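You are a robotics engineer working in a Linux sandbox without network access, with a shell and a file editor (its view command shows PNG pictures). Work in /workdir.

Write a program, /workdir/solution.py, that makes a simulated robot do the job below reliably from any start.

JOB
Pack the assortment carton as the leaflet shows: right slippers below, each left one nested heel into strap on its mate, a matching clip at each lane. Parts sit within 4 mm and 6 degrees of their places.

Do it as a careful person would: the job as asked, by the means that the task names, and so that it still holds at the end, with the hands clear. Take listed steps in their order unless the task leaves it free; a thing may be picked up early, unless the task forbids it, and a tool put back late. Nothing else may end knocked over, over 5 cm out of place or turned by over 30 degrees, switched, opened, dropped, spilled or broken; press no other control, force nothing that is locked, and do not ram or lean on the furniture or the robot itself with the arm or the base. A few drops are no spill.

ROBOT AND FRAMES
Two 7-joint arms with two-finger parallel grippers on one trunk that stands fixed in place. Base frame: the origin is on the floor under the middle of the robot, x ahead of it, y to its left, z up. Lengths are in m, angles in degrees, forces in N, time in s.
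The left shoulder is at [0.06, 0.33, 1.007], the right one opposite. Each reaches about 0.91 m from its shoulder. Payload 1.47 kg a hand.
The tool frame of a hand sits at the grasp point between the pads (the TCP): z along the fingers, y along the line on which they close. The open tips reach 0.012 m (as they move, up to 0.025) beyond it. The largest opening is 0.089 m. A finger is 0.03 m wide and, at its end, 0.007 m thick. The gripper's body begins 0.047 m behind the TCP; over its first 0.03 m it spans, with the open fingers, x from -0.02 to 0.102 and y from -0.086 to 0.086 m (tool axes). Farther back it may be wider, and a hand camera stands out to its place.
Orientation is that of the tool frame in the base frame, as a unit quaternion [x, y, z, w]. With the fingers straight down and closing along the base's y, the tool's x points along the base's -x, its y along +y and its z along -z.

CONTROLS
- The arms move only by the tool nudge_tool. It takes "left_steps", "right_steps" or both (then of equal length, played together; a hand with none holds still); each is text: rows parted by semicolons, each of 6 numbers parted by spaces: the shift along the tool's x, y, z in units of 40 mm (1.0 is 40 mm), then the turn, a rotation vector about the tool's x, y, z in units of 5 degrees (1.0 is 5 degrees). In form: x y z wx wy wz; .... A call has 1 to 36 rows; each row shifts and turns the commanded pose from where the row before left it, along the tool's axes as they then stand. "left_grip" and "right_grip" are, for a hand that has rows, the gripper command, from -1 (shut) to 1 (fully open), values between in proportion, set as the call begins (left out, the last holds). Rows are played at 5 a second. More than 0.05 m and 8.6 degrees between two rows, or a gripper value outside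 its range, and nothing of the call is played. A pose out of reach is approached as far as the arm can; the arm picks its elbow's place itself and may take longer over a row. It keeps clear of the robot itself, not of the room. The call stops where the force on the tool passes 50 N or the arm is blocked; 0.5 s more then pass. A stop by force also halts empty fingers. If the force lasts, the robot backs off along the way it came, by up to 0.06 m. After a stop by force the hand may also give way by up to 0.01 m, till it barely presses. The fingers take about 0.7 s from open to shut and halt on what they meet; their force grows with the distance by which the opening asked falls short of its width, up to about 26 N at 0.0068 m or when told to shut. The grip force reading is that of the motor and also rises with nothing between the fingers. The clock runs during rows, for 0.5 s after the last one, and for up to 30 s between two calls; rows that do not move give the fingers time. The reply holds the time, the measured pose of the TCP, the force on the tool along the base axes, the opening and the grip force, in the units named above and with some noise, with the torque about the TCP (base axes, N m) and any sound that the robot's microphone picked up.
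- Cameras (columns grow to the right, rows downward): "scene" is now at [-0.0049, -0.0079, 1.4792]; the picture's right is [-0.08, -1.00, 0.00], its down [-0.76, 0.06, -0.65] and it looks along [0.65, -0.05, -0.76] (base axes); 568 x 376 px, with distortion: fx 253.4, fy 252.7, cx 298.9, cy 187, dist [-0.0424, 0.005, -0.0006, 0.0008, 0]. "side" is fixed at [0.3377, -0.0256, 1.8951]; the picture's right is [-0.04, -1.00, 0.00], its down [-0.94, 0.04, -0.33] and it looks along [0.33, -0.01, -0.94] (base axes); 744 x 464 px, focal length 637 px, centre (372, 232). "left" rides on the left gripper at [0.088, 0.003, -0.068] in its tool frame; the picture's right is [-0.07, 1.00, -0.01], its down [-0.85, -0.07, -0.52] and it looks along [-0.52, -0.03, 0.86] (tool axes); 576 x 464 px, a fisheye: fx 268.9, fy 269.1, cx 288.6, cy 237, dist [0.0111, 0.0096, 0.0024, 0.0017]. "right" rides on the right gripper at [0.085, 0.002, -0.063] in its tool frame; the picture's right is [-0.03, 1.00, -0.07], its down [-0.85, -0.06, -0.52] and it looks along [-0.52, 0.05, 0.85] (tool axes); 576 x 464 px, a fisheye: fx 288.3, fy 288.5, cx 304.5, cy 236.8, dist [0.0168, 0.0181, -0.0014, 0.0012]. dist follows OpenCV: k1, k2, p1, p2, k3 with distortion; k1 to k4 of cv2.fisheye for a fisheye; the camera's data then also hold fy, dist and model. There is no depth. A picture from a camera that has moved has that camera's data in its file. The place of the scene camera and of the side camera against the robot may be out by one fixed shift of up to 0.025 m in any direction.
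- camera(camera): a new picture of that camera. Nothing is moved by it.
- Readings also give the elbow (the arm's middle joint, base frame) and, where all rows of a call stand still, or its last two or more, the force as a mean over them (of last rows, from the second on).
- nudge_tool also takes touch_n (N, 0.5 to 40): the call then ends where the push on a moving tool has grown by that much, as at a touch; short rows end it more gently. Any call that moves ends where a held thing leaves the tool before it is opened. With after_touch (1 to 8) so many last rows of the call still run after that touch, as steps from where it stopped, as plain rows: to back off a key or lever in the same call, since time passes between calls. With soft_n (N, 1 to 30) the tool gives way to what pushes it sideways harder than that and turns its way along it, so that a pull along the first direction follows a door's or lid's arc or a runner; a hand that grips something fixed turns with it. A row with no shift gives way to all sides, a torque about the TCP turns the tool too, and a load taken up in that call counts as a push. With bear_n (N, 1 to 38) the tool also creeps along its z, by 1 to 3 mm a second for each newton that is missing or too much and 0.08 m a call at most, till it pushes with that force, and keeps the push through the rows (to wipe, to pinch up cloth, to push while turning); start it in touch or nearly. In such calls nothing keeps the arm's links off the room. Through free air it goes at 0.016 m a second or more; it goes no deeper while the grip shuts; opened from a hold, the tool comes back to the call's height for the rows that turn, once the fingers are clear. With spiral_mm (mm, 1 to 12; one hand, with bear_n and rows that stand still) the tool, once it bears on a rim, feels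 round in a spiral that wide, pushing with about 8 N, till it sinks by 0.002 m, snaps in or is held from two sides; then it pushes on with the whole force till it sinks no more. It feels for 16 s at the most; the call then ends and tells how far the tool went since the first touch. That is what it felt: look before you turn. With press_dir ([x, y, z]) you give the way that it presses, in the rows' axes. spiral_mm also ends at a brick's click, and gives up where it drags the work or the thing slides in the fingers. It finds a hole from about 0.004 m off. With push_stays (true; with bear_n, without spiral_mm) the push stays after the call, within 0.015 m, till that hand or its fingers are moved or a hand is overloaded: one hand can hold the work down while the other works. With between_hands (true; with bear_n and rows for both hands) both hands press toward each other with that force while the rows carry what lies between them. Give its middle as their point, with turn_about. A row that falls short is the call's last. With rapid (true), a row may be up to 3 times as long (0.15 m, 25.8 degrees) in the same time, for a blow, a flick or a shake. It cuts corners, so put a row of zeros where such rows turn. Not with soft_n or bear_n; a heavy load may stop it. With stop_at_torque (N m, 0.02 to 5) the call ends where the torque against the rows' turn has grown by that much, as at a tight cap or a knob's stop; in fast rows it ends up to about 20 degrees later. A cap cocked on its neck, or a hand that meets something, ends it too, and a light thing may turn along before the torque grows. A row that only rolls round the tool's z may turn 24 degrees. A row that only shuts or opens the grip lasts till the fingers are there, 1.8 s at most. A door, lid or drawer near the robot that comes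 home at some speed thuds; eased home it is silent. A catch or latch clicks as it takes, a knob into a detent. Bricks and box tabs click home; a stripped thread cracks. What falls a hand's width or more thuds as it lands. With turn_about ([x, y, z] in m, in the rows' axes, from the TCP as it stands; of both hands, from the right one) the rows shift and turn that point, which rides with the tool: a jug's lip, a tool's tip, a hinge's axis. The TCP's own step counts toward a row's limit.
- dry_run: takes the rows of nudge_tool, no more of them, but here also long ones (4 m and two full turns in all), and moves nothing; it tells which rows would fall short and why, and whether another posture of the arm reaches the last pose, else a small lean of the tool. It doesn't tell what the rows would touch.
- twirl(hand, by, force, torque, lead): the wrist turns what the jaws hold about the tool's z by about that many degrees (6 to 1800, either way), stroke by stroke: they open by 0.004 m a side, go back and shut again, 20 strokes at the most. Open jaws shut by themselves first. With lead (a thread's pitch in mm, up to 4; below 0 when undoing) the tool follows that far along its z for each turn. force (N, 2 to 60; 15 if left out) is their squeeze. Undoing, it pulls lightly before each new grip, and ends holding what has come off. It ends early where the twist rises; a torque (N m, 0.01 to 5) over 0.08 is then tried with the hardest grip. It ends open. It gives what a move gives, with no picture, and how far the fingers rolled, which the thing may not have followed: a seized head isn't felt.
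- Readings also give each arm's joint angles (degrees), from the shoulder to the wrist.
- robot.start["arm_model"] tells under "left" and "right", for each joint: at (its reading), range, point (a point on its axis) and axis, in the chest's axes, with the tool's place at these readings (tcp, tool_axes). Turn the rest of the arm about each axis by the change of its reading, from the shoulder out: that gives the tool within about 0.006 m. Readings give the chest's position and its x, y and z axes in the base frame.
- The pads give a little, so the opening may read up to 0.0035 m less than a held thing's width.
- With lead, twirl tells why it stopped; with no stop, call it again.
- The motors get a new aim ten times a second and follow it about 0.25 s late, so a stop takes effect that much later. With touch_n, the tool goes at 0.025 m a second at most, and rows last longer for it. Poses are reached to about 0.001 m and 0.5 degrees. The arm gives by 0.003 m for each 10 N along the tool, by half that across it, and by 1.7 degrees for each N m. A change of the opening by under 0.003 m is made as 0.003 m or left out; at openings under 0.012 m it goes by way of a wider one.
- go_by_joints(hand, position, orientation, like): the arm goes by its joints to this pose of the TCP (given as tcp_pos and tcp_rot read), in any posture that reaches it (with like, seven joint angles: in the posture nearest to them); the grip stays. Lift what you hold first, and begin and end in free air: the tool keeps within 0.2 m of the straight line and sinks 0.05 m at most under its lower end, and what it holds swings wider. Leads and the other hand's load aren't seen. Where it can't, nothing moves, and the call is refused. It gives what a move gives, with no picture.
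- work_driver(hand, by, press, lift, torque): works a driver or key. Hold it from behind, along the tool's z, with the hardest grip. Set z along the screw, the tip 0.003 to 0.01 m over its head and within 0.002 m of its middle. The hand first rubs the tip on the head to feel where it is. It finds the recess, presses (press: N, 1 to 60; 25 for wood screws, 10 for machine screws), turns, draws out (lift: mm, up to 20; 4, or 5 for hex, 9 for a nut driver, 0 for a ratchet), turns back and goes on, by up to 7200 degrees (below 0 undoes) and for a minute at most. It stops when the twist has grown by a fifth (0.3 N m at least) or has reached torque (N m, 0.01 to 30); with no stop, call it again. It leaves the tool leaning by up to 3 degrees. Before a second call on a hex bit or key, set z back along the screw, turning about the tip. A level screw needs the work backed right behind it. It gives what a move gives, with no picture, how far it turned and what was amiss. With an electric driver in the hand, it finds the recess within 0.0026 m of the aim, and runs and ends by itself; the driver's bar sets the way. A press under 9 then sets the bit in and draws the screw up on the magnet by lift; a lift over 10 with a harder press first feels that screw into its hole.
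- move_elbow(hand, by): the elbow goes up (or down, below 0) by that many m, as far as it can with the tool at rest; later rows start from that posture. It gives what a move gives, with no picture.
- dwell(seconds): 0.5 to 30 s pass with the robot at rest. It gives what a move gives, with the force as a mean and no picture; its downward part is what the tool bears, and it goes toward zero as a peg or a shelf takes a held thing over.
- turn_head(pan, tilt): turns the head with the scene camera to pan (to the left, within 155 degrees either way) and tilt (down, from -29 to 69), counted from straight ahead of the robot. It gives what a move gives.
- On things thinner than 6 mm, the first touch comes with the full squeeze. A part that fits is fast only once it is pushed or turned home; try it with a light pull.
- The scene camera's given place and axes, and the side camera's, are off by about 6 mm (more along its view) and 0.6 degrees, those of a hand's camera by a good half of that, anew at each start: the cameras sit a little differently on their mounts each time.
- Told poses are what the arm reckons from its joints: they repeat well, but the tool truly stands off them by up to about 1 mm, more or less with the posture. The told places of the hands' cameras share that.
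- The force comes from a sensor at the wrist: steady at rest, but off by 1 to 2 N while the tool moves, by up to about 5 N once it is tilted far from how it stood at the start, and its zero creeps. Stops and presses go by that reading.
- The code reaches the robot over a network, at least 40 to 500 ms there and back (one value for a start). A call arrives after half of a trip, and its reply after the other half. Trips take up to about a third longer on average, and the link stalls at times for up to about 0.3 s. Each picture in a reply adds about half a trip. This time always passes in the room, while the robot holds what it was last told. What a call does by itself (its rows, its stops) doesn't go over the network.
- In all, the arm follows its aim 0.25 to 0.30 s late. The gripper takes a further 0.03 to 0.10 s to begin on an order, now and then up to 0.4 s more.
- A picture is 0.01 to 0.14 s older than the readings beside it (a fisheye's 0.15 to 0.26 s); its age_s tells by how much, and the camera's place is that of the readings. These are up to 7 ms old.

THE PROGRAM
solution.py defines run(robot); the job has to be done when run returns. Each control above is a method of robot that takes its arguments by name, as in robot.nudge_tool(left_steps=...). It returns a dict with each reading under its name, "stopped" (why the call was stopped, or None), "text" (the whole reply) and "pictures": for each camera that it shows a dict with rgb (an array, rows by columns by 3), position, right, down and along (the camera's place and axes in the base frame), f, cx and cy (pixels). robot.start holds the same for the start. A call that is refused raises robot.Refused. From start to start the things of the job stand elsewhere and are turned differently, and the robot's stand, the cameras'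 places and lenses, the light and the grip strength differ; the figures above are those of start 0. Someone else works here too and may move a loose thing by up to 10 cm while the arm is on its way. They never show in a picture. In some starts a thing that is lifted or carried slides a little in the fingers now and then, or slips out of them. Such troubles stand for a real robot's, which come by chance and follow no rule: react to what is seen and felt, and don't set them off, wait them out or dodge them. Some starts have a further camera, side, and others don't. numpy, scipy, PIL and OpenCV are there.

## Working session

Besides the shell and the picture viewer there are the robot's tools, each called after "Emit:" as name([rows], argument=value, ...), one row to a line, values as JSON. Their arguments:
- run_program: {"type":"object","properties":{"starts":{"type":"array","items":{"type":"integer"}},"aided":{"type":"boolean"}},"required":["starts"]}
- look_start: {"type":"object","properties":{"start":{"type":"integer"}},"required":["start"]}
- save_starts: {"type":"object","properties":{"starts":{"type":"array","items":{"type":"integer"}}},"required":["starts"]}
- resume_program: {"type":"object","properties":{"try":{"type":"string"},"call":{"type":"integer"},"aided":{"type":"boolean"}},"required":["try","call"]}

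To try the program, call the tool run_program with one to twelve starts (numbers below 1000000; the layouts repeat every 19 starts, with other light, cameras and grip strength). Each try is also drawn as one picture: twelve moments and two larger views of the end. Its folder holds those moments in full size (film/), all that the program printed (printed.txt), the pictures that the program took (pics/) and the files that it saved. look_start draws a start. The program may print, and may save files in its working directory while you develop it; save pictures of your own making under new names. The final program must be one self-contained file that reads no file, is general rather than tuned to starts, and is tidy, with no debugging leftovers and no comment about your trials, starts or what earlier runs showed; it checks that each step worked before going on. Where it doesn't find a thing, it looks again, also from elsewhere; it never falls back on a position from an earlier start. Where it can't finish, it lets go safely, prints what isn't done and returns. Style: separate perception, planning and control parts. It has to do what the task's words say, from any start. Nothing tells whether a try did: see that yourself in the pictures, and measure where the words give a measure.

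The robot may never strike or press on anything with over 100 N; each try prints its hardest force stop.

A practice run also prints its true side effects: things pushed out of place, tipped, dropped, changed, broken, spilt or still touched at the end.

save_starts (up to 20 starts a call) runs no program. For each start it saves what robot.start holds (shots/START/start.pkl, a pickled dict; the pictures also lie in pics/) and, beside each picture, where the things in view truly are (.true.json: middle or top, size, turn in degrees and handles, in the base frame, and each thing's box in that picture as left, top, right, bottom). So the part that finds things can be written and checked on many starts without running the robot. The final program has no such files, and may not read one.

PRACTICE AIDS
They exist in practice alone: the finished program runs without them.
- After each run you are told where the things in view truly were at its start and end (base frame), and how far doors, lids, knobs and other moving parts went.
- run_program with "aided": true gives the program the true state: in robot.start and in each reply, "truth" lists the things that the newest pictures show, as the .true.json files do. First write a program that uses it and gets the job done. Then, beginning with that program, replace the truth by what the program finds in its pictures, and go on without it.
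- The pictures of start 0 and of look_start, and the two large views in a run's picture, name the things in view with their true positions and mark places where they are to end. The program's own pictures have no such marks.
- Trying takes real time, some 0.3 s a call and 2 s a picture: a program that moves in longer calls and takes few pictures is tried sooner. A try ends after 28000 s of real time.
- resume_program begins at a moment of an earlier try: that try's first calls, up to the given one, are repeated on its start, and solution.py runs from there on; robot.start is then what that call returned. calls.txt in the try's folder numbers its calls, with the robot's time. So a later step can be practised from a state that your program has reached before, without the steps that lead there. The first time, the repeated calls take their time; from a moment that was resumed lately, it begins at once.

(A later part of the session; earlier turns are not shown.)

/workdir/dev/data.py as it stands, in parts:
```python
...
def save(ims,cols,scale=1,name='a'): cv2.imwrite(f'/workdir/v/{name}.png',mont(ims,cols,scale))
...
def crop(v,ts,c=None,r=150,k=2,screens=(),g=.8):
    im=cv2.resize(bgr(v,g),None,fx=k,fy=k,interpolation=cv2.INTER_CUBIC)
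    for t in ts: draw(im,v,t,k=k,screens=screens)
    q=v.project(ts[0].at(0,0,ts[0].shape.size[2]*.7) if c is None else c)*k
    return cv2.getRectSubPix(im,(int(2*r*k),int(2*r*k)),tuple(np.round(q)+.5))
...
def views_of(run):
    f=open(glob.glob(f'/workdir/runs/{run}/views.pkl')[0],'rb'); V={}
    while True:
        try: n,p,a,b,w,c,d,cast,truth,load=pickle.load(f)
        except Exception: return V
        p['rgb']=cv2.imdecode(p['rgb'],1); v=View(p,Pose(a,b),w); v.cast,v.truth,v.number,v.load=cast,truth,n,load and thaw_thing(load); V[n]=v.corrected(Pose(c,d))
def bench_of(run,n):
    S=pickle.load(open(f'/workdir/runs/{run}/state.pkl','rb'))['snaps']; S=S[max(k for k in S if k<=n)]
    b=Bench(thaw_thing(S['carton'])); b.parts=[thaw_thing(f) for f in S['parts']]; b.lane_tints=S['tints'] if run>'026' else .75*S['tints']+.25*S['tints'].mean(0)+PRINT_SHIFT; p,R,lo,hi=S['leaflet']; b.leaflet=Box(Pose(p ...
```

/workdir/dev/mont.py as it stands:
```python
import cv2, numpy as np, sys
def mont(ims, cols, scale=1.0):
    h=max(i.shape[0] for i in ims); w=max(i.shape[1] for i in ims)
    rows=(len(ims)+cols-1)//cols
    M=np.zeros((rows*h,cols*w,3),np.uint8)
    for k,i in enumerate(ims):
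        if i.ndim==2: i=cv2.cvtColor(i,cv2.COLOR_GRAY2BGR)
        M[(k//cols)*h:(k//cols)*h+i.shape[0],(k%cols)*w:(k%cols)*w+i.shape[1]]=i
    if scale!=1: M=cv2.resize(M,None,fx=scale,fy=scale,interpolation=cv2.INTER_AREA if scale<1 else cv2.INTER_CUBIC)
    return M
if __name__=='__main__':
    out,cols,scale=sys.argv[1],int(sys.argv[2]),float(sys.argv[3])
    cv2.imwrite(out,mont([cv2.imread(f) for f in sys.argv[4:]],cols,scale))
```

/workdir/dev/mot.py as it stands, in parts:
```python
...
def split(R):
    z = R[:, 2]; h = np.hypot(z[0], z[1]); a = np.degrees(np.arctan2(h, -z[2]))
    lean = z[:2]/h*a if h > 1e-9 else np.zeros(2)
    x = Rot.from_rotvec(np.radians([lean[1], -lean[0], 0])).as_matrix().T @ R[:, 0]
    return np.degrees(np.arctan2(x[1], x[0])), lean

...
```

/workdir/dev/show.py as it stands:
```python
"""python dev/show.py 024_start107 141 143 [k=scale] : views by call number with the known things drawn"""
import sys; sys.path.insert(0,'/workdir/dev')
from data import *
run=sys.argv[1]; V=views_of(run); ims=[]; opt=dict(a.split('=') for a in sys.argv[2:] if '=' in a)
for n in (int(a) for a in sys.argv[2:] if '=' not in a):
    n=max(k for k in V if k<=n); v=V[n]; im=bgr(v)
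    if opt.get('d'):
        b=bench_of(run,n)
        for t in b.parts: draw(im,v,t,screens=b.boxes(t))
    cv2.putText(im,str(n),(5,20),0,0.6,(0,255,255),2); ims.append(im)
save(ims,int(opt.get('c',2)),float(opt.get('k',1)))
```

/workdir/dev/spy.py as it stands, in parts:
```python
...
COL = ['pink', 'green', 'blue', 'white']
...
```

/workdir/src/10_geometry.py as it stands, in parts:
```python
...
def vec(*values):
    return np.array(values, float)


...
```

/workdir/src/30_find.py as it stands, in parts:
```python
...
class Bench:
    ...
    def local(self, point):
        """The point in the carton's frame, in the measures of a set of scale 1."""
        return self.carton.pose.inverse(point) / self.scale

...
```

Emit:
run_program(starts=[124,125,126,127,128,129,130,134], aided=true)

```text
start 124: the program ran to its end; ended at 3620 s after 1107 calls; force stops 0; side effects: lane carton tipped; lane carton on the floor; lane end0 on the floor; lane end1 on the floor; lane divider0 on the floor; lane divider1 on the floor; picture: runs/031_start124/film.png
truly, at the start (base frame, m): slotted end piece middle [0.682, -0.271, 0.756], turned 3.0 degrees; slotted end piece middle [0.69, -0.313, 0.756], turned -2.0 degrees; card divider middle [0.715, 0.186, 0.767], turned 164.0 degrees; card divider middle [0.708, 0.16, 0.767], turned 164.0 degrees; card divider middle [0.7, 0.135, 0.767], turned 164.0 degrees; small pink right-foot slipper middle [0.601, 0.36, 0.756], turned 1.0 degrees; small pink left-foot slipper middle [0.795, 0.278, 0.756], turned -174.0 degrees; pink size clip middle [0.725, -0.363, 0.746], turned -179.0 degrees; small green right-foot slipper middle [0.911, -0.447, 0.756], turned 0.0 degrees; small green left-foot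 slipper middle [0.761, -0.473, 0.756], turned 5.0 degrees; green size clip middle [0.668, -0.396, 0.746], turned 24.0 degrees; small blue right-foot slipper middle [0.878, 0.287, 0.756], turned -180.0 degrees; small blue left-foot slipper middle [0.545, -0.516, 0.756], turned 7.0 degrees; blue size clip middle [0.605, -0.363, 0.746], turned -36.0 degrees; small white right-foot slipper middle [0.649, -0.509, 0.756], turned -24.0 degrees; small white left-foot slipper middle [0.674, 0.313, 0.756], turned -16.0 degrees
truly, at the end (base frame, m): slotted end piece middle [0.839, -0.934, 0.005], turned -173.0 degrees; slotted end piece middle [0.926, -1.389, 0.001], turned 20.0 degrees; card divider middle [0.95, -1.094, 0.021], turned -77.0 degrees; card divider middle [0.868, -1.111, 0.021], turned -82.0 degrees; card divider middle [0.824, -1.108, 0.018], turned -67.0 degrees; small pink right-foot slipper middle [0.973, -1.009, 0.017], turned -175.0 degrees; small pink left-foot slipper middle [1.03, -1.104, 0.016], turned 177.0 degrees; pink size clip middle [0.725, -0.363, 0.746], turned -179.0 degrees; small green right-foot slipper middle [0.902, -1.031, 0.013], turned -157.0 degrees; small green left-foot slipper middle [0.91, -1.18, 0.013], turned 9.0 degrees; green size clip middle [0.668, -0.396, 0.746], turned 24.0 degrees; small blue right-foot slipper middle [0.827, -1.032, 0.021], turned -148.0 degrees; small blue left-foot slipper middle [0.795, -1.187, 0.013], turned -2.0 degrees; blue size clip middle [0.605, -0.363, 0.746], turned -36.0 degrees; small white right-foot slipper middle [0.775, -1.104, 0.018], turned -164.0 degrees; small white left-foot slipper middle [0.707, -0.112, 0.756], turned -1.0 degrees
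Stopped: the far end piece could not be brought into its place.
Not in place: far end piece, left slipper of lane 3, left slipper of lane 4, clip of lane 1, clip of lane 2, clip of lane 3, clip of lane 4.

start 125: the program ran to its end; ended at 5765 s after 1934 calls; force stops 0; side effects: none; picture: runs/031_start125/film.png
truly, at the start (base frame, m): slotted end piece middle [0.647, -0.258, 0.755], turned 2.0 degrees; slotted end piece middle [0.628, -0.315, 0.755], turned 8.0 degrees; card divider middle [0.714, 0.197, 0.76], turned -174.0 degrees; card divider middle [0.715, 0.151, 0.765], turned -174.0 degrees; card divider middle [0.731, 0.109, 0.76], turned -172.0 degrees; small pink right-foot slipper middle [0.582, 0.363, 0.755], turned 8.0 degrees; small pink left-foot slipper middle [0.773, -0.46, 0.755], turned -9.0 degrees; pink size clip middle [0.709, -0.402, 0.745], turned -13.0 degrees; small green right-foot slipper middle [0.883, 0.26, 0.755], turned -180.0 degrees; small green left-foot slipper middle [0.515, -0.452, 0.755], turned -8.0 degrees; green size clip middle [0.653, -0.395, 0.745], turned -12.0 degrees; small blue right-foot slipper middle [0.915, -0.463, 0.755], turned -35.0 degrees; small blue left-foot slipper middle [0.77, 0.28, 0.755], turned 172.0 degrees; blue size clip middle [0.838, -0.374, 0.745], turned 15.0 degrees; small white right-foot slipper middle [0.624, -0.497, 0.755], turned -6.0 degrees; small white left-foot slipper middle [0.667, 0.325, 0.755], turned -1.0 degrees
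truly, at the end (base frame, m): slotted end piece middle [0.813, -0.081, 0.758], turned -94.0 degrees; slotted end piece middle [0.561, -0.064, 0.758], turned 86.0 degrees; card divider middle [0.692, -0.001, 0.764], turned 176.0 degrees; card divider middle [0.688, -0.072, 0.764], turned 176.0 degrees; card divider middle [0.683, -0.144, 0.764], turned 176.0 degrees; small pink right-foot slipper middle [0.723, 0.033, 0.758], turned -93.0 degrees; small pink left-foot slipper middle [0.664, 0.039, 0.775], turned 84.0 degrees; pink size clip middle [0.579, -0.113, 0.748], turned 119.0 degrees; small green right-foot slipper middle [0.721, -0.038, 0.758], turned -93.0 degrees; small green left-foot slipper middle [0.658, -0.033, 0.775], turned 86.0 degrees; green size clip middle [0.555, -0.026, 0.796], turned 86.0 degrees; small blue right-foot slipper middle [0.717, -0.11, 0.758], turned -93.0 degrees; small blue left-foot slipper middle [0.654, -0.105, 0.775], turned 84.0 degrees; blue size clip middle [0.55, -0.097, 0.796], turned 86.0 degrees; small white right-foot slipper middle [0.71, -0.182, 0.758], turned -93.0 degrees; small white left-foot slipper middle [0.65, -0.177, 0.775], turned 85.0 degrees
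Stopped: the clip of lane 4 could not be brought into its place.
Not in place: clip of lane 1, clip of lane 3, clip of lane 4.

start 126: the program ran to its end; ended at 2143 s after 877 calls; force stops 0; side effects: none; picture: runs/031_start126/film.png
truly, at the start (base frame, m): slotted end piece middle [0.687, -0.179, 0.766], turned 5.0 degrees; slotted end piece middle [0.727, -0.216, 0.766], turned 1.0 degrees; card divider middle [0.633, 0.277, 0.776], turned -180.0 degrees; card divider middle [0.654, 0.251, 0.776], turned -180.0 degrees; card divider middle [0.654, 0.225, 0.776], turned -180.0 degrees; small pink right-foot slipper middle [0.59, -0.376, 0.766], turned -179.0 degrees; small pink left-foot slipper middle [0.542, 0.436, 0.766], turned -149.0 degrees; pink size clip middle [0.892, -0.185, 0.756], turned -2.0 degrees; small green right-foot slipper middle [0.891, -0.332, 0.766], turned 6.0 degrees; small green left-foot slipper middle [0.834, 0.454, 0.766], turned -165.0 degrees; green size clip middle [0.622, -0.28, 0.756], turned -5.0 degrees; small blue right-foot slipper middle [0.675, -0.378, 0.766], turned -171.0 degrees; small blue left-foot slipper middle [0.774, -0.369, 0.766], turned 3.0 degrees; blue size clip middle [0.731, -0.273, 0.756], turned -25.0 degrees; small white right-foot slipper middle [0.641, 0.41, 0.766], turned 178.0 degrees; small white left-foot slipper middle [0.747, 0.416, 0.766], turned -180.0 degrees
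truly, at the end (base frame, m): slotted end piece middle [0.829, 0.047, 0.77], turned -87.0 degrees; slotted end piece middle [0.574, 0.032, 0.77], turned 93.0 degrees; card divider middle [0.697, 0.112, 0.776], turned -177.0 degrees; card divider middle [0.702, 0.04, 0.776], turned -177.0 degrees; card divider middle [0.706, -0.033, 0.776], turned -177.0 degrees; small pink right-foot slipper middle [0.726, 0.151, 0.77], turned -86.0 degrees; small pink left-foot slipper middle [0.663, 0.149, 0.787], turned 92.0 degrees; pink size clip middle [0.558, 0.141, 0.808], turned 94.0 degrees; small green right-foot slipper middle [0.73, 0.078, 0.77], turned -82.0 degrees; small green left-foot slipper middle [0.668, 0.075, 0.787], turned 91.0 degrees; green size clip middle [0.562, 0.068, 0.808], turned 93.0 degrees; small blue right-foot slipper middle [0.735, 0.006, 0.77], turned -85.0 degrees; small blue left-foot slipper middle [0.673, 0.003, 0.787], turned 94.0 degrees; blue size clip middle [0.567, -0.005, 0.808], turned 93.0 degrees; small white right-foot slipper middle [0.74, -0.066, 0.77], turned -83.0 degrees; small white left-foot slipper middle [0.676, -0.071, 0.787], turned 93.0 degrees
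The carton is packed.

start 127: the program ran to its end; ended at 1942 s after 808 calls; force stops 0; side effects: none; picture: runs/031_start127/film.png
truly, at the start (base frame, m): slotted end piece middle [0.652, -0.333, 0.758], turned -6.0 degrees; slotted end piece middle [0.604, -0.391, 0.758], turned -10.0 degrees; card divider middle [0.736, 0.124, 0.769], turned 174.0 degrees; card divider middle [0.733, 0.096, 0.769], turned 174.0 degrees; card divider middle [0.73, 0.069, 0.769], turned 174.0 degrees; small pink right-foot slipper middle [0.613, 0.289, 0.758], turned -1.0 degrees; small pink left-foot slipper middle [0.483, -0.551, 0.758], turned 160.0 degrees; pink size clip middle [0.717, -0.488, 0.747], turned 2.0 degrees; small green right-foot slipper middle [0.577, -0.567, 0.758], turned 6.0 degrees; small green left-foot slipper middle [0.655, -0.588, 0.758], turned 1.0 degrees; green size clip middle [0.522, -0.415, 0.747], turned -20.0 degrees; small blue right-foot slipper middle [0.91, 0.262, 0.758], turned 153.0 degrees; small blue left-foot slipper middle [0.784, 0.228, 0.758], turned -12.0 degrees; blue size clip middle [0.766, -0.473, 0.747], turned -6.0 degrees; small white right-foot slipper middle [0.896, -0.485, 0.758], turned -32.0 degrees; small white left-foot slipper middle [0.701, 0.244, 0.758], turned 3.0 degrees
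truly, at the end (base frame, m): slotted end piece middle [0.811, -0.162, 0.762], turned -99.0 degrees; slotted end piece middle [0.545, -0.122, 0.762], turned 81.0 degrees; card divider middle [0.69, -0.066, 0.768], turned 171.0 degrees; card divider middle [0.679, -0.142, 0.768], turned 171.0 degrees; card divider middle [0.666, -0.217, 0.768], turned 171.0 degrees; small pink right-foot slipper middle [0.728, -0.033, 0.762], turned -96.0 degrees; small pink left-foot slipper middle [0.663, -0.023, 0.779], turned 80.0 degrees; pink size clip middle [0.553, -0.005, 0.801], turned 81.0 degrees; small green right-foot slipper middle [0.716, -0.109, 0.762], turned -98.0 degrees; small green left-foot slipper middle [0.652, -0.097, 0.779], turned 80.0 degrees; green size clip middle [0.541, -0.081, 0.801], turned 81.0 degrees; small blue right-foot slipper middle [0.704, -0.183, 0.762], turned -97.0 degrees; small blue left-foot slipper middle [0.64, -0.174, 0.779], turned 82.0 degrees; blue size clip middle [0.53, -0.157, 0.801], turned 81.0 degrees; small white right-foot slipper middle [0.692, -0.258, 0.762], turned -95.0 degrees; small white left-foot slipper middle [0.627, -0.251, 0.779], turned 82.0 degrees
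The carton is packed.

start 128: the program ran to its end; ended at 1501 s after 689 calls; force stops 0; side effects: none; picture: runs/031_start128/film.png
truly, at the start (base frame, m): slotted end piece middle [0.676, -0.231, 0.769], turned -6.0 degrees; slotted end piece middle [0.656, -0.273, 0.769], turned -6.0 degrees; card divider middle [0.661, 0.24, 0.779], turned 167.0 degrees; card divider middle [0.655, 0.214, 0.779], turned 167.0 degrees; card divider middle [0.658, 0.167, 0.775], turned 171.0 degrees; small pink right-foot slipper middle [0.57, 0.393, 0.769], turned -25.0 degrees; small pink left-foot slipper middle [0.616, -0.437, 0.769], turned 167.0 degrees; pink size clip middle [0.801, -0.317, 0.758], turned 10.0 degrees; small green right-foot slipper middle [0.857, -0.429, 0.769], turned -18.0 degrees; small green left-foot slipper middle [0.724, -0.421, 0.769], turned 166.0 degrees; green size clip middle [0.566, -0.363, 0.758], turned 0.0 degrees; small blue right-foot slipper middle [0.661, 0.353, 0.769], turned 169.0 degrees; small blue left-foot slipper middle [0.527, -0.475, 0.769], turned 2.0 degrees; blue size clip middle [0.691, -0.322, 0.758], turned 16.0 degrees; small white right-foot slipper middle [0.905, 0.334, 0.769], turned 139.0 degrees; small white left-foot slipper middle [0.753, 0.335, 0.769], turned 9.0 degrees
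truly, at the end (base frame, m): slotted end piece middle [0.823, -0.034, 0.773], turned -92.0 degrees; slotted end piece middle [0.561, -0.025, 0.773], turned 88.0 degrees; card divider middle [0.695, 0.044, 0.778], turned 178.0 degrees; card divider middle [0.692, -0.03, 0.778], turned 178.0 degrees; card divider middle [0.69, -0.104, 0.778], turned 178.0 degrees; small pink right-foot slipper middle [0.727, 0.08, 0.773], turned -90.0 degrees; small pink left-foot slipper middle [0.662, 0.083, 0.79], turned 88.0 degrees; pink size clip middle [0.555, 0.085, 0.811], turned 89.0 degrees; small green right-foot slipper middle [0.726, 0.007, 0.773], turned -89.0 degrees; small green left-foot slipper middle [0.662, 0.008, 0.79], turned 88.0 degrees; green size clip middle [0.552, 0.011, 0.811], turned 88.0 degrees; small blue right-foot slipper middle [0.722, -0.069, 0.773], turned -90.0 degrees; small blue left-foot slipper middle [0.659, -0.067, 0.79], turned 87.0 degrees; blue size clip middle [0.55, -0.064, 0.811], turned 88.0 degrees; small white right-foot slipper middle [0.72, -0.143, 0.773], turned -91.0 degrees; small white left-foot slipper middle [0.656, -0.139, 0.79], turned 87.0 degrees
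The carton is packed.

start 129: the program ran to its end; ended at 6696 s after 1948 calls; force stops 0; side effects: none; picture: runs/031_start129/film.png
truly, at the start (base frame, m): slotted end piece middle [0.675, -0.281, 0.768], turned -12.0 degrees; slotted end piece middle [0.692, -0.319, 0.768], turned -11.0 degrees; card divider middle [0.697, 0.184, 0.779], turned 172.0 degrees; card divider middle [0.693, 0.157, 0.779], turned 172.0 degrees; card divider middle [0.668, 0.114, 0.774], turned 170.0 degrees; small pink right-foot slipper middle [0.68, 0.311, 0.768], turned 178.0 degrees; small pink left-foot slipper middle [0.725, -0.504, 0.768], turned -10.0 degrees; pink size clip middle [0.65, -0.346, 0.757], turned 8.0 degrees; small green right-foot slipper middle [0.6, 0.303, 0.768], turned 2.0 degrees; small green left-foot slipper middle [0.768, 0.315, 0.768], turned -178.0 degrees; green size clip middle [0.691, -0.366, 0.757], turned 23.0 degrees; small blue right-foot slipper middle [0.629, -0.454, 0.768], turned -17.0 degrees; small blue left-foot slipper middle [0.532, -0.463, 0.768], turned 2.0 degrees; blue size clip middle [0.588, -0.366, 0.757], turned 175.0 degrees; small white right-foot slipper middle [0.873, -0.497, 0.768], turned 19.0 degrees; small white left-foot slipper middle [0.89, 0.31, 0.768], turned -25.0 degrees
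truly, at the end (base frame, m): slotted end piece middle [0.834, -0.085, 0.772], turned -94.0 degrees; slotted end piece middle [0.564, -0.067, 0.772], turned 86.0 degrees; card divider middle [0.705, 0.0, 0.778], turned 176.0 degrees; card divider middle [0.7, -0.076, 0.778], turned 176.0 degrees; card divider middle [0.694, -0.153, 0.778], turned 176.0 degrees; small pink right-foot slipper middle [0.739, 0.038, 0.772], turned -91.0 degrees; small pink left-foot slipper middle [0.673, 0.042, 0.79], turned 87.0 degrees; pink size clip middle [0.561, 0.049, 0.812], turned 86.0 degrees; small green right-foot slipper middle [0.736, -0.04, 0.772], turned -92.0 degrees; small green left-foot slipper middle [0.669, -0.036, 0.79], turned 85.0 degrees; green size clip middle [0.589, -0.109, 0.786], turned -49.0 degrees; small blue right-foot slipper middle [0.731, -0.116, 0.772], turned -93.0 degrees; small blue left-foot slipper middle [0.663, -0.112, 0.791], turned 87.0 degrees; blue size clip middle [0.551, -0.106, 0.812], turned -94.0 degrees; small white right-foot slipper middle [0.724, -0.194, 0.772], turned -91.0 degrees; small white left-foot slipper middle [0.658, -0.189, 0.79], turned 84.0 degrees
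Stopped: the clip of lane 1 could not be brought into its place.
Not in place: clip of lane 1, clip of lane 2.

start 130: the program ran to its end; ended at 5696 s after 1928 calls; force stops 0; side effects: none; picture: runs/031_start130/film.png
truly, at the start (base frame, m): slotted end piece middle [0.692, -0.284, 0.766], turned -10.0 degrees; slotted end piece middle [0.664, -0.318, 0.766], turned -9.0 degrees; card divider middle [0.688, 0.154, 0.777], turned 169.0 degrees; card divider middle [0.682, 0.127, 0.777], turned 169.0 degrees; card divider middle [0.677, 0.1, 0.777], turned 169.0 degrees; small pink right-foot slipper middle [0.603, 0.343, 0.766], turned 12.0 degrees; small pink left-foot slipper middle [0.513, -0.52, 0.766], turned 172.0 degrees; pink size clip middle [0.691, -0.383, 0.756], turned 41.0 degrees; small green right-foot slipper middle [0.883, -0.495, 0.766], turned -11.0 degrees; small green left-foot slipper middle [0.687, 0.291, 0.766], turned -7.0 degrees; green size clip middle [0.869, -0.36, 0.756], turned -139.0 degrees; small blue right-foot slipper middle [0.9, 0.263, 0.766], turned 179.0 degrees; small blue left-foot slipper middle [0.684, -0.537, 0.766], turned 171.0 degrees; blue size clip middle [0.763, -0.375, 0.756], turned -172.0 degrees; small white right-foot slipper middle [0.618, -0.467, 0.766], turned -10.0 degrees; small white left-foot slipper middle [0.797, 0.28, 0.766], turned -163.0 degrees
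truly, at the end (base frame, m): slotted end piece middle [0.823, -0.104, 0.77], turned -96.0 degrees; slotted end piece middle [0.557, -0.078, 0.77], turned 84.0 degrees; card divider middle [0.698, -0.015, 0.776], turned 174.0 degrees; card divider middle [0.689, -0.091, 0.776], turned 174.0 degrees; card divider middle [0.684, -0.167, 0.776], turned 174.0 degrees; small pink right-foot slipper middle [0.733, 0.02, 0.77], turned -94.0 degrees; small pink left-foot slipper middle [0.669, 0.026, 0.788], turned 84.0 degrees; pink size clip middle [0.559, 0.036, 0.809], turned 85.0 degrees; small green right-foot slipper middle [0.726, -0.055, 0.77], turned -91.0 degrees; small green left-foot slipper middle [0.663, -0.05, 0.788], turned 85.0 degrees; green size clip middle [0.551, -0.04, 0.809], turned -96.0 degrees; small blue right-foot slipper middle [0.719, -0.131, 0.77], turned -94.0 degrees; small blue left-foot slipper middle [0.652, -0.126, 0.789], turned 84.0 degrees; blue size clip middle [0.574, -0.129, 0.78], turned -96.0 degrees; small white right-foot slipper middle [0.712, -0.207, 0.77], turned -95.0 degrees; small white left-foot slipper middle [0.648, -0.202, 0.788], turned 84.0 degrees
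Stopped: the clip of lane 3 could not be brought into its place.
Not in place: clip of lane 3.

start 134: the program ran to its end; ended at 8694 s after 2759 calls; force stops 0; side effects: none; picture: runs/031_start134/film.png
truly, at the start (base frame, m): slotted end piece middle [0.679, -0.256, 0.758], turned -7.0 degrees; slotted end piece middle [0.637, -0.324, 0.758], turned -14.0 degrees; card divider middle [0.747, 0.161, 0.769], turned 173.0 degrees; card divider middle [0.744, 0.135, 0.769], turned 173.0 degrees; card divider middle [0.741, 0.109, 0.769], turned 173.0 degrees; small pink right-foot slipper middle [0.795, -0.506, 0.758], turned 138.0 degrees; small pink left-foot slipper middle [0.773, 0.315, 0.758], turned 174.0 degrees; pink size clip middle [0.616, -0.371, 0.748], turned 175.0 degrees; small green right-foot slipper middle [0.873, 0.26, 0.758], turned -45.0 degrees; small green left-foot slipper middle [0.682, -0.48, 0.758], turned 8.0 degrees; green size clip middle [0.679, -0.375, 0.748], turned 143.0 degrees; small blue right-foot slipper middle [0.693, 0.35, 0.758], turned 6.0 degrees; small blue left-foot slipper middle [0.603, -0.472, 0.758], turned -178.0 degrees; blue size clip middle [0.871, -0.282, 0.748], turned 20.0 degrees; small white right-foot slipper middle [0.592, 0.278, 0.758], turned 175.0 degrees; small white left-foot slipper middle [0.521, -0.452, 0.758], turned 6.0 degrees
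truly, at the end (base frame, m): slotted end piece middle [0.813, -0.08, 0.762], turned -95.0 degrees; slotted end piece middle [0.559, -0.057, 0.762], turned 85.0 degrees; card divider middle [0.692, 0.004, 0.768], turned 175.0 degrees; card divider middle [0.686, -0.068, 0.768], turned 175.0 degrees; card divider middle [0.68, -0.14, 0.768], turned 175.0 degrees; small pink right-foot slipper middle [0.726, 0.038, 0.762], turned -91.0 degrees; small pink left-foot slipper middle [0.663, 0.044, 0.779], turned 85.0 degrees; pink size clip middle [0.568, -0.191, 0.755], turned -3.0 degrees; small green right-foot slipper middle [0.721, -0.034, 0.762], turned -91.0 degrees; small green left-foot slipper middle [0.657, -0.028, 0.779], turned 84.0 degrees; green size clip middle [0.553, -0.02, 0.799], turned -95.0 degrees; small blue right-foot slipper middle [0.714, -0.108, 0.762], turned -94.0 degrees; small blue left-foot slipper middle [0.65, -0.101, 0.779], turned 84.0 degrees; blue size clip middle [0.589, -0.083, 0.779], turned -85.0 degrees; small white right-foot slipper middle [0.707, -0.178, 0.762], turned -93.0 degrees; small white left-foot slipper middle [0.644, -0.172, 0.779], turned 84.0 degrees
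Stopped: the clip of lane 4 could not be brought into its place.
Not in place: clip of lane 1, clip of lane 3, clip of lane 4.
```

```bash
cd /workdir; ./sm 031 | cut -c1-130; grep -n "thud\|SABOTAGE\|TROUBLE" runs/031_start124/log.txt | grep -v TEXT | cut -c1-110 | tail -30
```

```text
# 124 1107|3620 FAIL 353.79 real 4464s slides 1 | 150 MD MISS; 216 R2 part slipped out of fi; 335 R4 fingers did not find p; 391 I
# 125 1934|5765 FAIL 41.24 real 5654s slides 4 | 233 R2 part slipped out of fi; 319 R3 part slipped out of fi; 426 L1 part slipped
# 126 877|2143 OK 0.78 real 1793s slides 2 | 333 R4 part slipped out of fi; 483 L2 part slipped out of fi; 645 C2 part slipped out
# 127 808|1942 FAIL 1.05 real 1804s slides 2 | 157 LD part is not where it s; 208 R1 part slipped out of fi; 280 R2 part slipped o
# 128 689|1501 OK 0.45 real 1304s slides 4 | 281 R3 part slipped out of fi; 470 L2 part slipped out of fi; 543 L4 part slipped out
# 129 1948|6695 FAIL 22.78 real 5840s slides 1 | 161 LD part slipped out of fi; 214 R1 part slipped out of fi; 293 R3 part slipped
# 130 1928|5696 FAIL 13.67 real 5254s slides 6 | 152 MD MISS; 170 LD MISS; 181 R1 fingers did not find p; 209 R1 part slipped out 
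# 134 2759|8694 FAIL 60.84 real 8569s slides 4 | 261 R2 part slipped out of fi; 339 R3 part slipped out of fi; 418 R4 part slipped
106:214|447 SABOTAGE right-green [670. -151. 875.]
107:216|449 TROUBLE the part has slipped out of the fingers
177:335|712 TROUBLE the fingers did not find the part
256:450|973 SABOTAGE left-blue [631. -214. 868.]
257:452|975 TROUBLE the part has slipped out of the fingers
365:618|1637 TROUBLE the fingers met something on their way down
380:638|1712 TROUBLE the fingers met something on their way down
395:658|1783 TROUBLE the fingers met something on their way down
410:678|1858 TROUBLE the fingers met something on their way down
423:698|1895 TROUBLE the part is not where it should be
523:871|2589 TROUBLE the part has slipped out of the fingers
525:873|2597 EXTRA {'heard': 'thud, thud'}
540:892|2677 TROUBLE the fingers met something on their way down
555:912|2763 TROUBLE the fingers met something on their way down
570:932|2848 TROUBLE the fingers met something on their way down
585:954|2931 TROUBLE the part has slipped out of the fingers
587:956|2939 EXTRA {'heard': 'thud, thud'}
602:976|3014 TROUBLE the part has slipped out of the fingers
604:978|3022 EXTRA {'heard': 'thud, thud, thud, thud'}
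```

View /workdir/runs/031_start124/film.png

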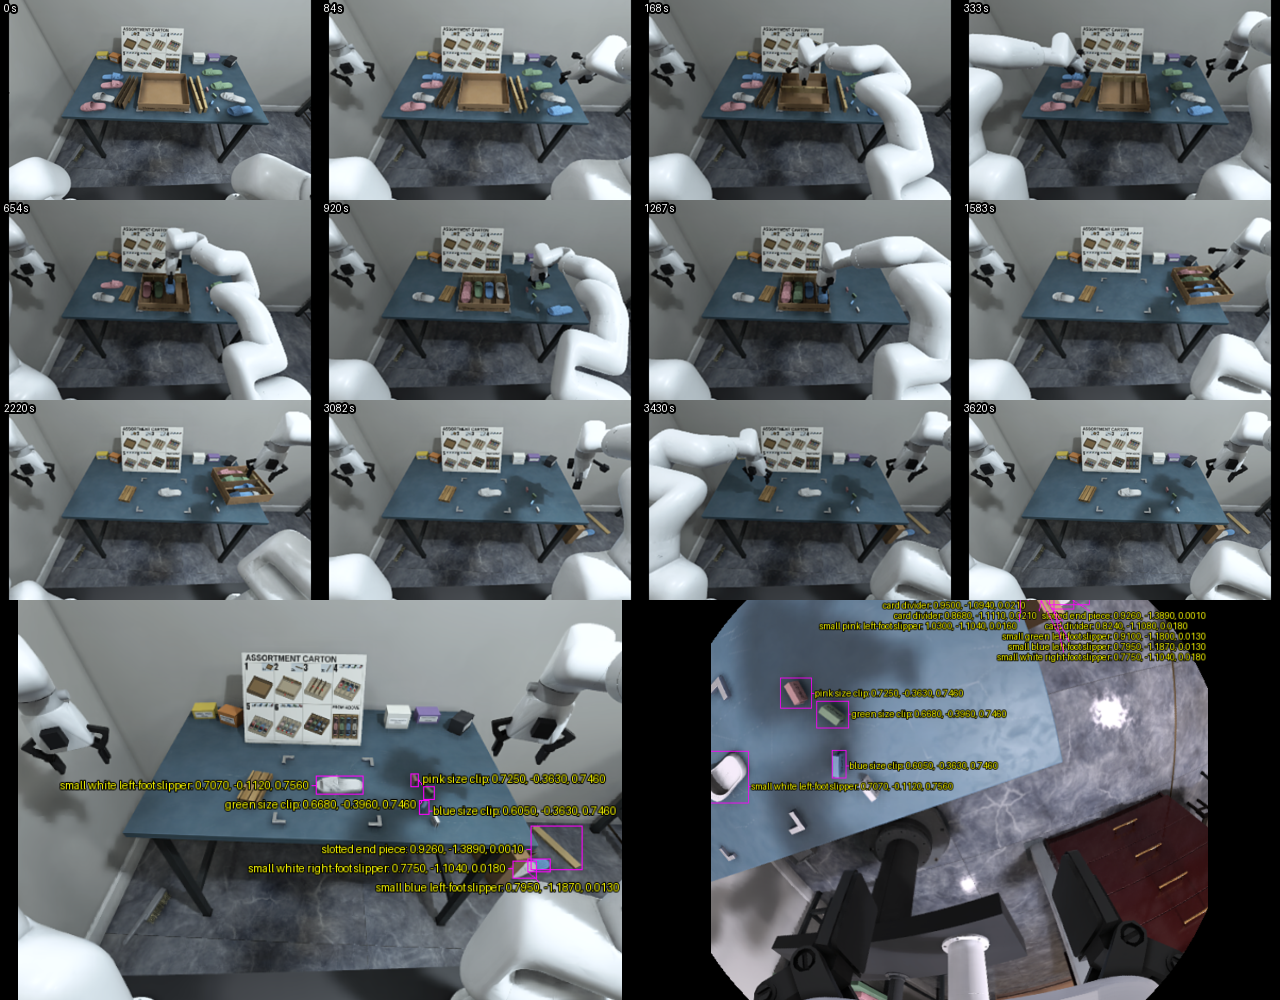

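```bash
cd /workdir && ./seg 031_start124 448 620 170 | grep -v "votes\|cands\|^0\." | head -60; sed -n 500,570p runs/031_start124/calls.txt | grep camera | awk '{printf "%s ", $1}'
```

```text
448|967 grip w43.1/8 [-39 24 24 123 -40 35 8] twist 26 slack 242
450|973 SABOTAGE left-blue [631 -214 868]
452|975 TROUBLE the part has slipped out of the fingers
452|975 == left slipper 3
466|1022 confirm left-blue 0.72 [-53 -110 55] [-0.7 -0.3 0.7] y69 T[0.4 -1 0.9] y-0.7 t49 2
466|1022 == left slipper 3
469|1047 carry right rake lean 0 w0 gcost 53 cost 203 [2 -200 40] 72 t48
471|1068 track left-blue 0.72 [-0.1 -0 -0.1] t48 T[0.5 -1 1 ] y-0.4 t49
474|1074 felt [1 -0.5 -28.7] [-0 0 0] 1 True
475|1076 == left slipper 3
489|1118 confirm left-blue 0.73 [-54 -110 55] [-0.6 -0.3 0.7] y69 T[1.2 -1 0.2] y-0.8 t46 2
489|1118 == left slipper 3
492|1143 carry right rake lean 0 w0 gcost 53 cost 197 [2 -200 39] 73 t46
494|1164 track left-blue 0.72 [0.1 -0.2 0 ] t46 T[1.1 -0.8 0.2] y-0.7 t46
497|1170 felt [0.7 0.2 -30.3] [0.3 -0.3 -0.3] 1 True
498|1171 == left slipper 3
512|1213 confirm left-blue 0.75 [-54 -110 55] [-0.6 -0.3 0.7] y70 T[1 -1.1 0.5] y-0.4 t43 2
512|1213 == left slipper 3
515|1238 carry right rake lean 0 w0 gcost 52 cost 226 [2 -199 38] 74 t43
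517|1261 track left-blue 0.77 [0.4 -0.5 0.1] t43 T[0.6 -0.6 0.5] y-0.2 t43
520|1268 felt [0.6 -0.5 -28.8] [-0 -0 -0] 1 True
521|1269 == left slipper 3
535|1313 confirm left-blue 0.75 [-54 -110 54] [-0.5 -0.3 0.8] y73 T[0.9 -1.1 -1.1] y0.6 t36 2
535|1313 == left slipper 3
538|1337 carry right rake lean 0 w0 gcost 47 cost 235 [2 -197 35] 77 t37
540|1360 track left-blue 0.74 [0.3 -0.1 0.1] t37 T[0.6 -1 -1.2] y0.8 t36
543|1366 felt [0.9 -0.7 -29.6] [-0 -0 -0] 1 True
544|1367 == left slipper 3
558|1411 confirm left-blue 0.75 [-54 -111 52] [-0.4 -0.3 0.9] y76 T[1 -1.2 -0.7] y-0.1 t28 2
558|1411 == left slipper 3
561|1436 carry right rake lean 0 w0 gcost 43 cost 212 [-60 -128 31] 80 t29
563|1457 track left-blue 0.72 [0.3 0.2 0.2] t29 T[0.7 -1.4 -0.8] y0.2 t28
566|1464 felt [0 0.2 -0.9] [0.1 0.2 -0 ] 1 False
568|1467 == left slipper 3
582|1511 confirm left-blue 0.76 [-54 -116 43] [0 -0.2 1 ] y82 T[0.5 -0.8 -0.2] y0.2 t13 2
582|1511 == left slipper 3
585|1534 carry right lay_aside lean 3 w50 gcost 22 cost 52 [-39 -474 -0] 4 t0
587|1541 track left-blue 0.73 [-0.1 0.5 0.1] t13 T[0.6 -1.3 -0.3] y0.5 t13
591|1555 grip w45.2/15 [5 48 8 76 -4 58 21] twist -20 slack 72
594|1562 load left-blue w43.1/10 assumed T[3.9 1.6 -17.2] y-1.9 t18 own t0
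594|1562 seen m0.52 [0 -1.1 -0 ] [2.7 0 -0 ] T[3.9 1.8 -17.3] y-1.9 t18 own t3
596|1566 felt [-6.7 1.1 -33.6] [0.3 -1.4 0.1] 1 True
599|1571 == left slipper 3
613|1612 confirm left-blue 0.61 [-33 -475 43] [0.2 -0.2 1 ] y-1 T[0.1 -0.6 0.3] y-0.7 t17 2
613|1612 == left slipper 3
613|1612 carry right nest_slipper lean 0 w52 gcost 0 cost 0 [-33 -36 21] 90 t0
615|1632 track left-blue 0.63 [0.2 0.1 -0 ] t16 T[-0.1 -0.7 0.3] y-1.0 t17
618|1637 felt [10.4 0.4 -46.5] [0.3 -0.1 0.1] 1 True
618|1637 TROUBLE the fingers met something on their way down
619|1638 == left slipper 3
500 502 504 506 508 510 512 517 523 525 527 529 531 533 535 540 546 548 550 552 554 556 558 563 570 
```

```bash
cd /workdir && python dev/show.py 031_start124 460 464 578 582 587 594 c=3 k=0.9
```

```text
(no output)
```

View /workdir/v/a.png

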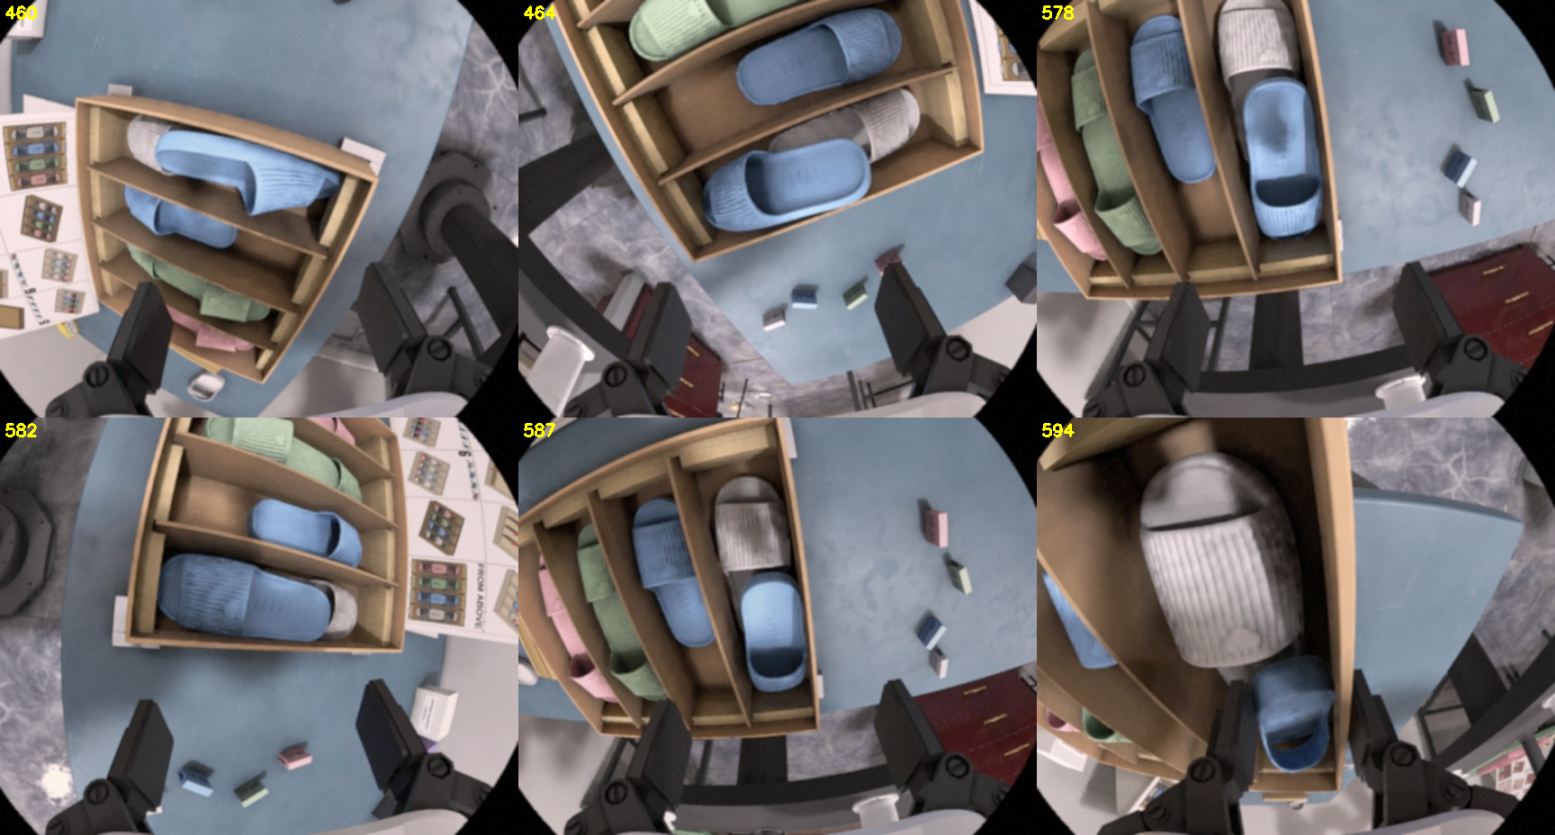

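```bash
cd /workdir && for s in 125 126 127 128 129 130 134; do echo "# $s"; awk '/== clip/{f=1} f' runs/031_start$s/log.txt | grep -v "votes\|carton \|cands\|^ \|track\|load\| at \|present\|EXTRA\|felt\|mate" | sed 's/|[0-9]* / /; s/TROUBLE the /!/; s/ T\[[^]]*\] y[-0-9.]*//; s/gcost.*cost/c/; s/\(grip w[0-9.]*\).*/\1/; s/SABOTAGE/SAB/; s/part has slipped out of the fingers/slip/; s/fingers met something on their way down/met/; s/carry right/cR/; s/carry left/cL/; s/clip of lane/C/' | cut -c1-70 | awk '{k=$0; sub(/^[0-9]+ /,"",k); if(k!=p && k !~ /^==/) print; p=k}' | head -${N:-22} | paste -sd'|' ; done
```

```text
# 125
593 unwound [0. -0.9 0.1] [-20. 12. -1. 99. 0. 70. -1.]|596 unwound [0.2 -0.3 0.2] [-2. 13. -21. 98. 5. 70. -4.]|596 cR put_clip lean 0 w10 c 0 [-135. 107. 51.] -90 t0|601 grip w9.6|603 SAB clip-pink [613. -121. 864.]|605 !slip|649 confirm clip-pink 0.47 [-138. 156. 10.] [-0.1 -0.1 1. ] y-4 t180 3|695 confirm clip-pink 0.48 [-135. -152. 3.] [-0.1 -0.4 0.9] y172 t180 |710 confirm clip-pink 0.42 [185. -144. 95.] [-0.9 -0.3 -0.3] y62 t180 |726 confirm clip-pink 0.51 [-133. 153. 0.] [-0.1 -0.3 0.9] y-5 t180 3|760 unwound [-0.4 0. -0.2] [-21. 11. 1. 99. -0. 69. -1.]|763 unwound [-0.2 0.2 -0.1] [-2. 12. -21. 99. 5. 70. -4.]|771 survey -1|780 survey 1|818 confirm clip-pink 0.49 [-134. 157. 11.] [-0.6 0.1 -0.8] y-8 t180 3|842 confirm clip-pink 0.50 [-131. 154. 2.] [-0.4 0.3 0.9] y-175 t180 3|842 confirm clip-pink 0.58 [-134. 156. 11.] [-0.6 0. -0.8] y-5 t180 3|891 confirm clip-pink 0.55 [-138. -153. 3.] [0.1 -0.4 0.9] y176 t180 3|929 unwound [0.3 0.1 0. ] [-21. 12. -0. 99. 0. 70. -1.]|931 unwound [0. 0. -0.2] [-2. 13. -21. 98. 5. 70. -4.]|931 cR put_clip lean 0 w10 c 0 [-135. 36. 51.] -90 t0|936 grip w9.6
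# 126
621 unwound [0.1 0.1 -0.6] [1. 13. -24. 98. 5. 70. -4.]|621 cR put_clip lean 35 w10 c 38 [-138. 109. 52.] 90 t0|626 grip w9.9|637 cR put_clip lean 0 w10 c 0 [-138. 36. 52.] -90 t0|642 grip w9.9|643 SAB clip-green [622. -280. 766.]|645 !slip|660 confirm clip-green 0.76 [-99. -315. 12.] [0. 0. 1.] y174 t0 1|660 cR put_clip lean 0 w10 c 0 [-138. 36. 52.] -90 t0|665 grip w9.5|676 cR put_clip lean 0 w10 c 0 [-138. -36. 52.] -90 t0|681 grip w9.9|692 cR put_clip lean 0 w10 c 0 [-138. -109. 52.] -90 t0|697 grip w9.5|699 SAB clip-white [632. -188. 875.]|700 TEXT heard: thud [11. 25. 9. 95. -4. 60. -31.]|701 !slip|716 confirm clip-white 0.81 [-75. -238. 5.] [0. -1. -0.] y31 - 3|716 cR lay_aside lean 0 w32 c 137 [-29. -434. 5.] 117 t90|721 grip w32.0|742 confirm clip-white 0.79 [-40. -443. 5.] [-0. -1. -0.] y120 - 3|742 cR lay_aside lean 0 w32 c 150 [-34. -451. 5.] 27 t90
# 127
729 cR put_clip lean 0 w10 c 0 [-144. 114. 54.] 90 t0|735 grip w10.4|749 unwound [0.1 0.1 -0.2] [-20. 12. -1. 98. 0. 70. -1.]|749 cR put_clip lean 0 w10 c 0 [-144. 38. 54.] -90 t0|754 grip w10.4|765 cR put_clip lean 0 w10 c 3 [-144. -38. 54.] -90 t0|770 grip w10.4|781 cR put_clip lean 0 w10 c 0 [-144. -114. 54.] 90 t0|786 grip w10.4|808 VERDICT FAIL 1.05 real 1804s
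# 128
611 unwound [0.1 -0.1 0.2] [-1. 12. -22. 99. 5. 70. -4.]|611 cR put_clip lean 5 w10 c 8 [-140. 112. 53.] 90 t0|616 grip w10.1|627 cR put_clip lean 0 w10 c 0 [-140. 37. 53.] 90 t0|632 grip w10.1|646 unwound [-0.2 0.1 0.2] [-19. 12. -2. 99. 0. 70. -1.]|646 cR put_clip lean 0 w10 c 0 [-140. -37. 53.] 90 t0|651 grip w10.1|662 cR put_clip lean 0 w10 c 0 [-140. -112. 53.] 90 t0|667 grip w10.1|689 VERDICT OK 0.45 real 1304s
# 129
730 cR put_clip lean 0 w10 c 0 [-145. 115. 55.] 90 t0|736 grip w10.5|738 SAB clip-pink [561. 49. 856.]|740 !slip|742 unwound [0.4 0.1 -0.1] [-1. 13. -22. 98. 5. 70. -4.]|757 confirm clip-pink 0.47 [-135. 157. 4.] [0.3 -0. 1. ] y-4 t0 3|771 confirm clip-pink 0.44 [-142. 111. 65.] [0. 0.3 0.9] y86 t0 0|794 confirm clip-pink 0.51 [-139. 155. -1.] [-0.1 -0.1 1. ] y-7 t0 3|809 confirm clip-pink 0.46 [-51. -96. 69.] [-0.9 -0.4 -0.2] y61 t0 3|809 confirm clip-pink 0.46 [-53. -94. 64.] [0.2 0.4 0.9] y-6 t0 3|817 confirm clip-pink 0.31 [7. -81. 25.] [0.4 0. -0.9] y171 t0 None|823 MISS it fell short [0.1 -1.5 -0.3] [175. -74. -89. 51. -94. 85. 72|823 !left hand did not get where it was sent|826 unwound [0.1 0.3 0.3] [-2. 13. -21. 98. 5. 70. -4.]|853 confirm clip-pink 0.55 [-141. 156. 12.] [-1. -0. 0.1] y173 t0 3|853 confirm clip-pink 0.55 [-141. 156. 12.] [1. 0. 0.1] y-7 t0 3|853 confirm clip-pink 0.46 [-132. 155. -1.] [-0.1 -0.1 1. ] y-5 t0 3|868 confirm clip-pink 0.39 [-31. -98. 51.] [-1. -0.1 0.2] y55 t0 3|883 confirm clip-pink 0.47 [131. 157. 12.] [0.1 0.1 1. ] y175 t0 3|883 confirm clip-pink 0.56 [136. 156. -0.] [0. -0. 1.] y-5 t0 3|883 confirm clip-pink 0.57 [137. 155. -1.] [-0. 0.1 1. ] y176 t0 3|915 confirm clip-pink 0.47 [137. 153. -1.] [0. -0.3 0.9] y-4 t0 3
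# 130
870 survey -1|879 survey 1|894 confirm clip-pink 0.46 [-147. 145. 6.] [0.2 -0. 1. ] y85 t0 3|894 confirm clip-pink 0.47 [-129. 159. 15.] [-1. -0.1 -0.1] y45 t0 3|894 confirm clip-pink 0.48 [-129. 159. 15.] [1. 0.1 -0.1] y-135 t0 3|932 confirm clip-pink 0.42 [-81. 181. 8.] [-0.2 0.4 0.9] y172 t0 None|947 confirm clip-pink 0.42 [-1. -134. 82.] [1. 0.1 0.2] y-22 t0 3|978 confirm clip-pink 0.48 [20. 189. 14.] [0. -1. 0.] y-12 t0 None|993 confirm clip-pink 0.48 [214. -64. 71.] [0.8 -0.4 -0.3] y-11 t0 3|993 confirm clip-pink 0.45 [192. -135. 69.] [0.9 -0. 0.4] y-20 t0 3|1001 confirm clip-pink 0.39 [87. -103. 40.] [-0.9 0.1 -0.3] y62 t0 3|1053 unwound [-0. -0.4 0. ] [-20. 12. -1. 99. 0. 70. -1.]|1055 unwound [-0.3 0.3 0.3] [-2. 12. -21. 99. 5. 70. -4.]|1063 survey -1|1072 survey 1|1072 cR put_clip lean 0 w10 c 0 [-143. 114. 54.] 90 t0|1078 grip w10.3|1089 cR put_clip lean 35 w10 c 37 [-143. 38. 54.] 90 t0|1094 grip w10.3|1105 cR put_clip lean 0 w10 c 0 [-143. -38. 54.] 90 t0|1110 grip w10.3|1112 SAB clip-blue [592. -171. 875.]
# 134
701 cR put_clip lean 0 w10 c 0 [-136. 108. 52.] -90 t0|707 grip w9.6|709 SAB clip-pink [591. -198. 867.]|711 !slip|836 unwound [-0.1 0.5 0. ] [-20. 12. -1. 98. 0. 70. -1.]|839 unwound [0.1 -0.4 -0.3] [-2. 12. -21. 99. 5. 70. -4.]|847 survey -1|856 survey 1|856 TROUBLE no hand can take the part|856 cR put_clip lean 0 w10 c 0 [-136. 36. 52.] -90 t0|862 grip w9.6|864 SAB clip-green [679. -376. 851.]|865 TEXT heard: thud [-13. 31. 15. 89. -9. 61. 28.]|866 !slip|880 confirm clip-green 0.75 [19. -310. 13.] [-0. -0. 1.] y140 t0 1|880 cR put_clip lean 0 w10 c 0 [-136. 36. 52.] -90 t0|885 grip w9.6|896 cR put_clip lean 25 w10 c 27 [-136. -36. 52.] 90 t0|901 grip w9.6|903 SAB clip-blue [589. -120. 867.]|905 !slip|908 unwound [0.2 -0.2 0.1] [-20. 12. -0.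 99. 0. 70. -1.]
```

```bash
cd /workdir && cat > dev/t13.py <<'E'
"""python t13.py name run:n,n,n ... : crops round the true place"""
from data import *
ims=[]
for a in sys.argv[1:]:
    run,key,ns=a.split(':'); V=views_of(run); n0=int(ns); ks=[k for k in sorted(V) if k>=n0][:3]
    t=[t for k in sorted(V) if k>=n0 for t in V[k].truth or [] if key.replace('_',' ') in t['name']][0]; c=vec(*t['centre'])*1e3
    b=bench_of(run,n0); print(run,key,b.local(c).round(),t['yaw'],t['tilt'],'tint',b.lane_tints[COL.index(key.split('_')[0])])
    for k in ks:
        im=crop(V[k],[],c,45,3); cv2.putText(im,run[-3:]+':%d'%k,(3,15),0,.5,(0,255,255),1); ims.append(im)
save(ims,6)
E
for s in 125 129 130 134; do grep "SABOTAGE clip" runs/031_start$s/log.txt | sed "s/^/$s /"; done; cd dev; python t13.py 031_start125:pink_size:605 031_start129:pink_size:740 031_start130:pink_size:880 031_start130:blue_size:1114 031_start134:pink_size:711 031_start134:blue_size:905
```

```text
125 603|1391 SABOTAGE clip-pink [613. -121. 864.]
125 954|2490 SABOTAGE clip-blue [550. -97. 845.]
125 1223|3354 SABOTAGE clip-white [545. -170. 845.]
129 738|2180 SABOTAGE clip-pink [561. 49. 856.]
129 1016|3222 SABOTAGE clip-green [574. -73. 874.]
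130 1112|2919 SABOTAGE clip-blue [592. -171. 875.]
134 709|1757 SABOTAGE clip-pink [591. -198. 867.]
134 864|2275 SABOTAGE clip-green [679. -376. 851.]
134 903|2382 SABOTAGE clip-blue [589. -120. 867.]
134 1303|3727 SABOTAGE clip-white [539. -168. 846.]bash:  9383 Killed                     python t13.py 031_start125:pink_size:605 031_start129:pink_size:740 031_start130:pink_size:880 031_start130:blue_size:1114 031_start134:pink_size:711 031_start134:blue_size:905
```

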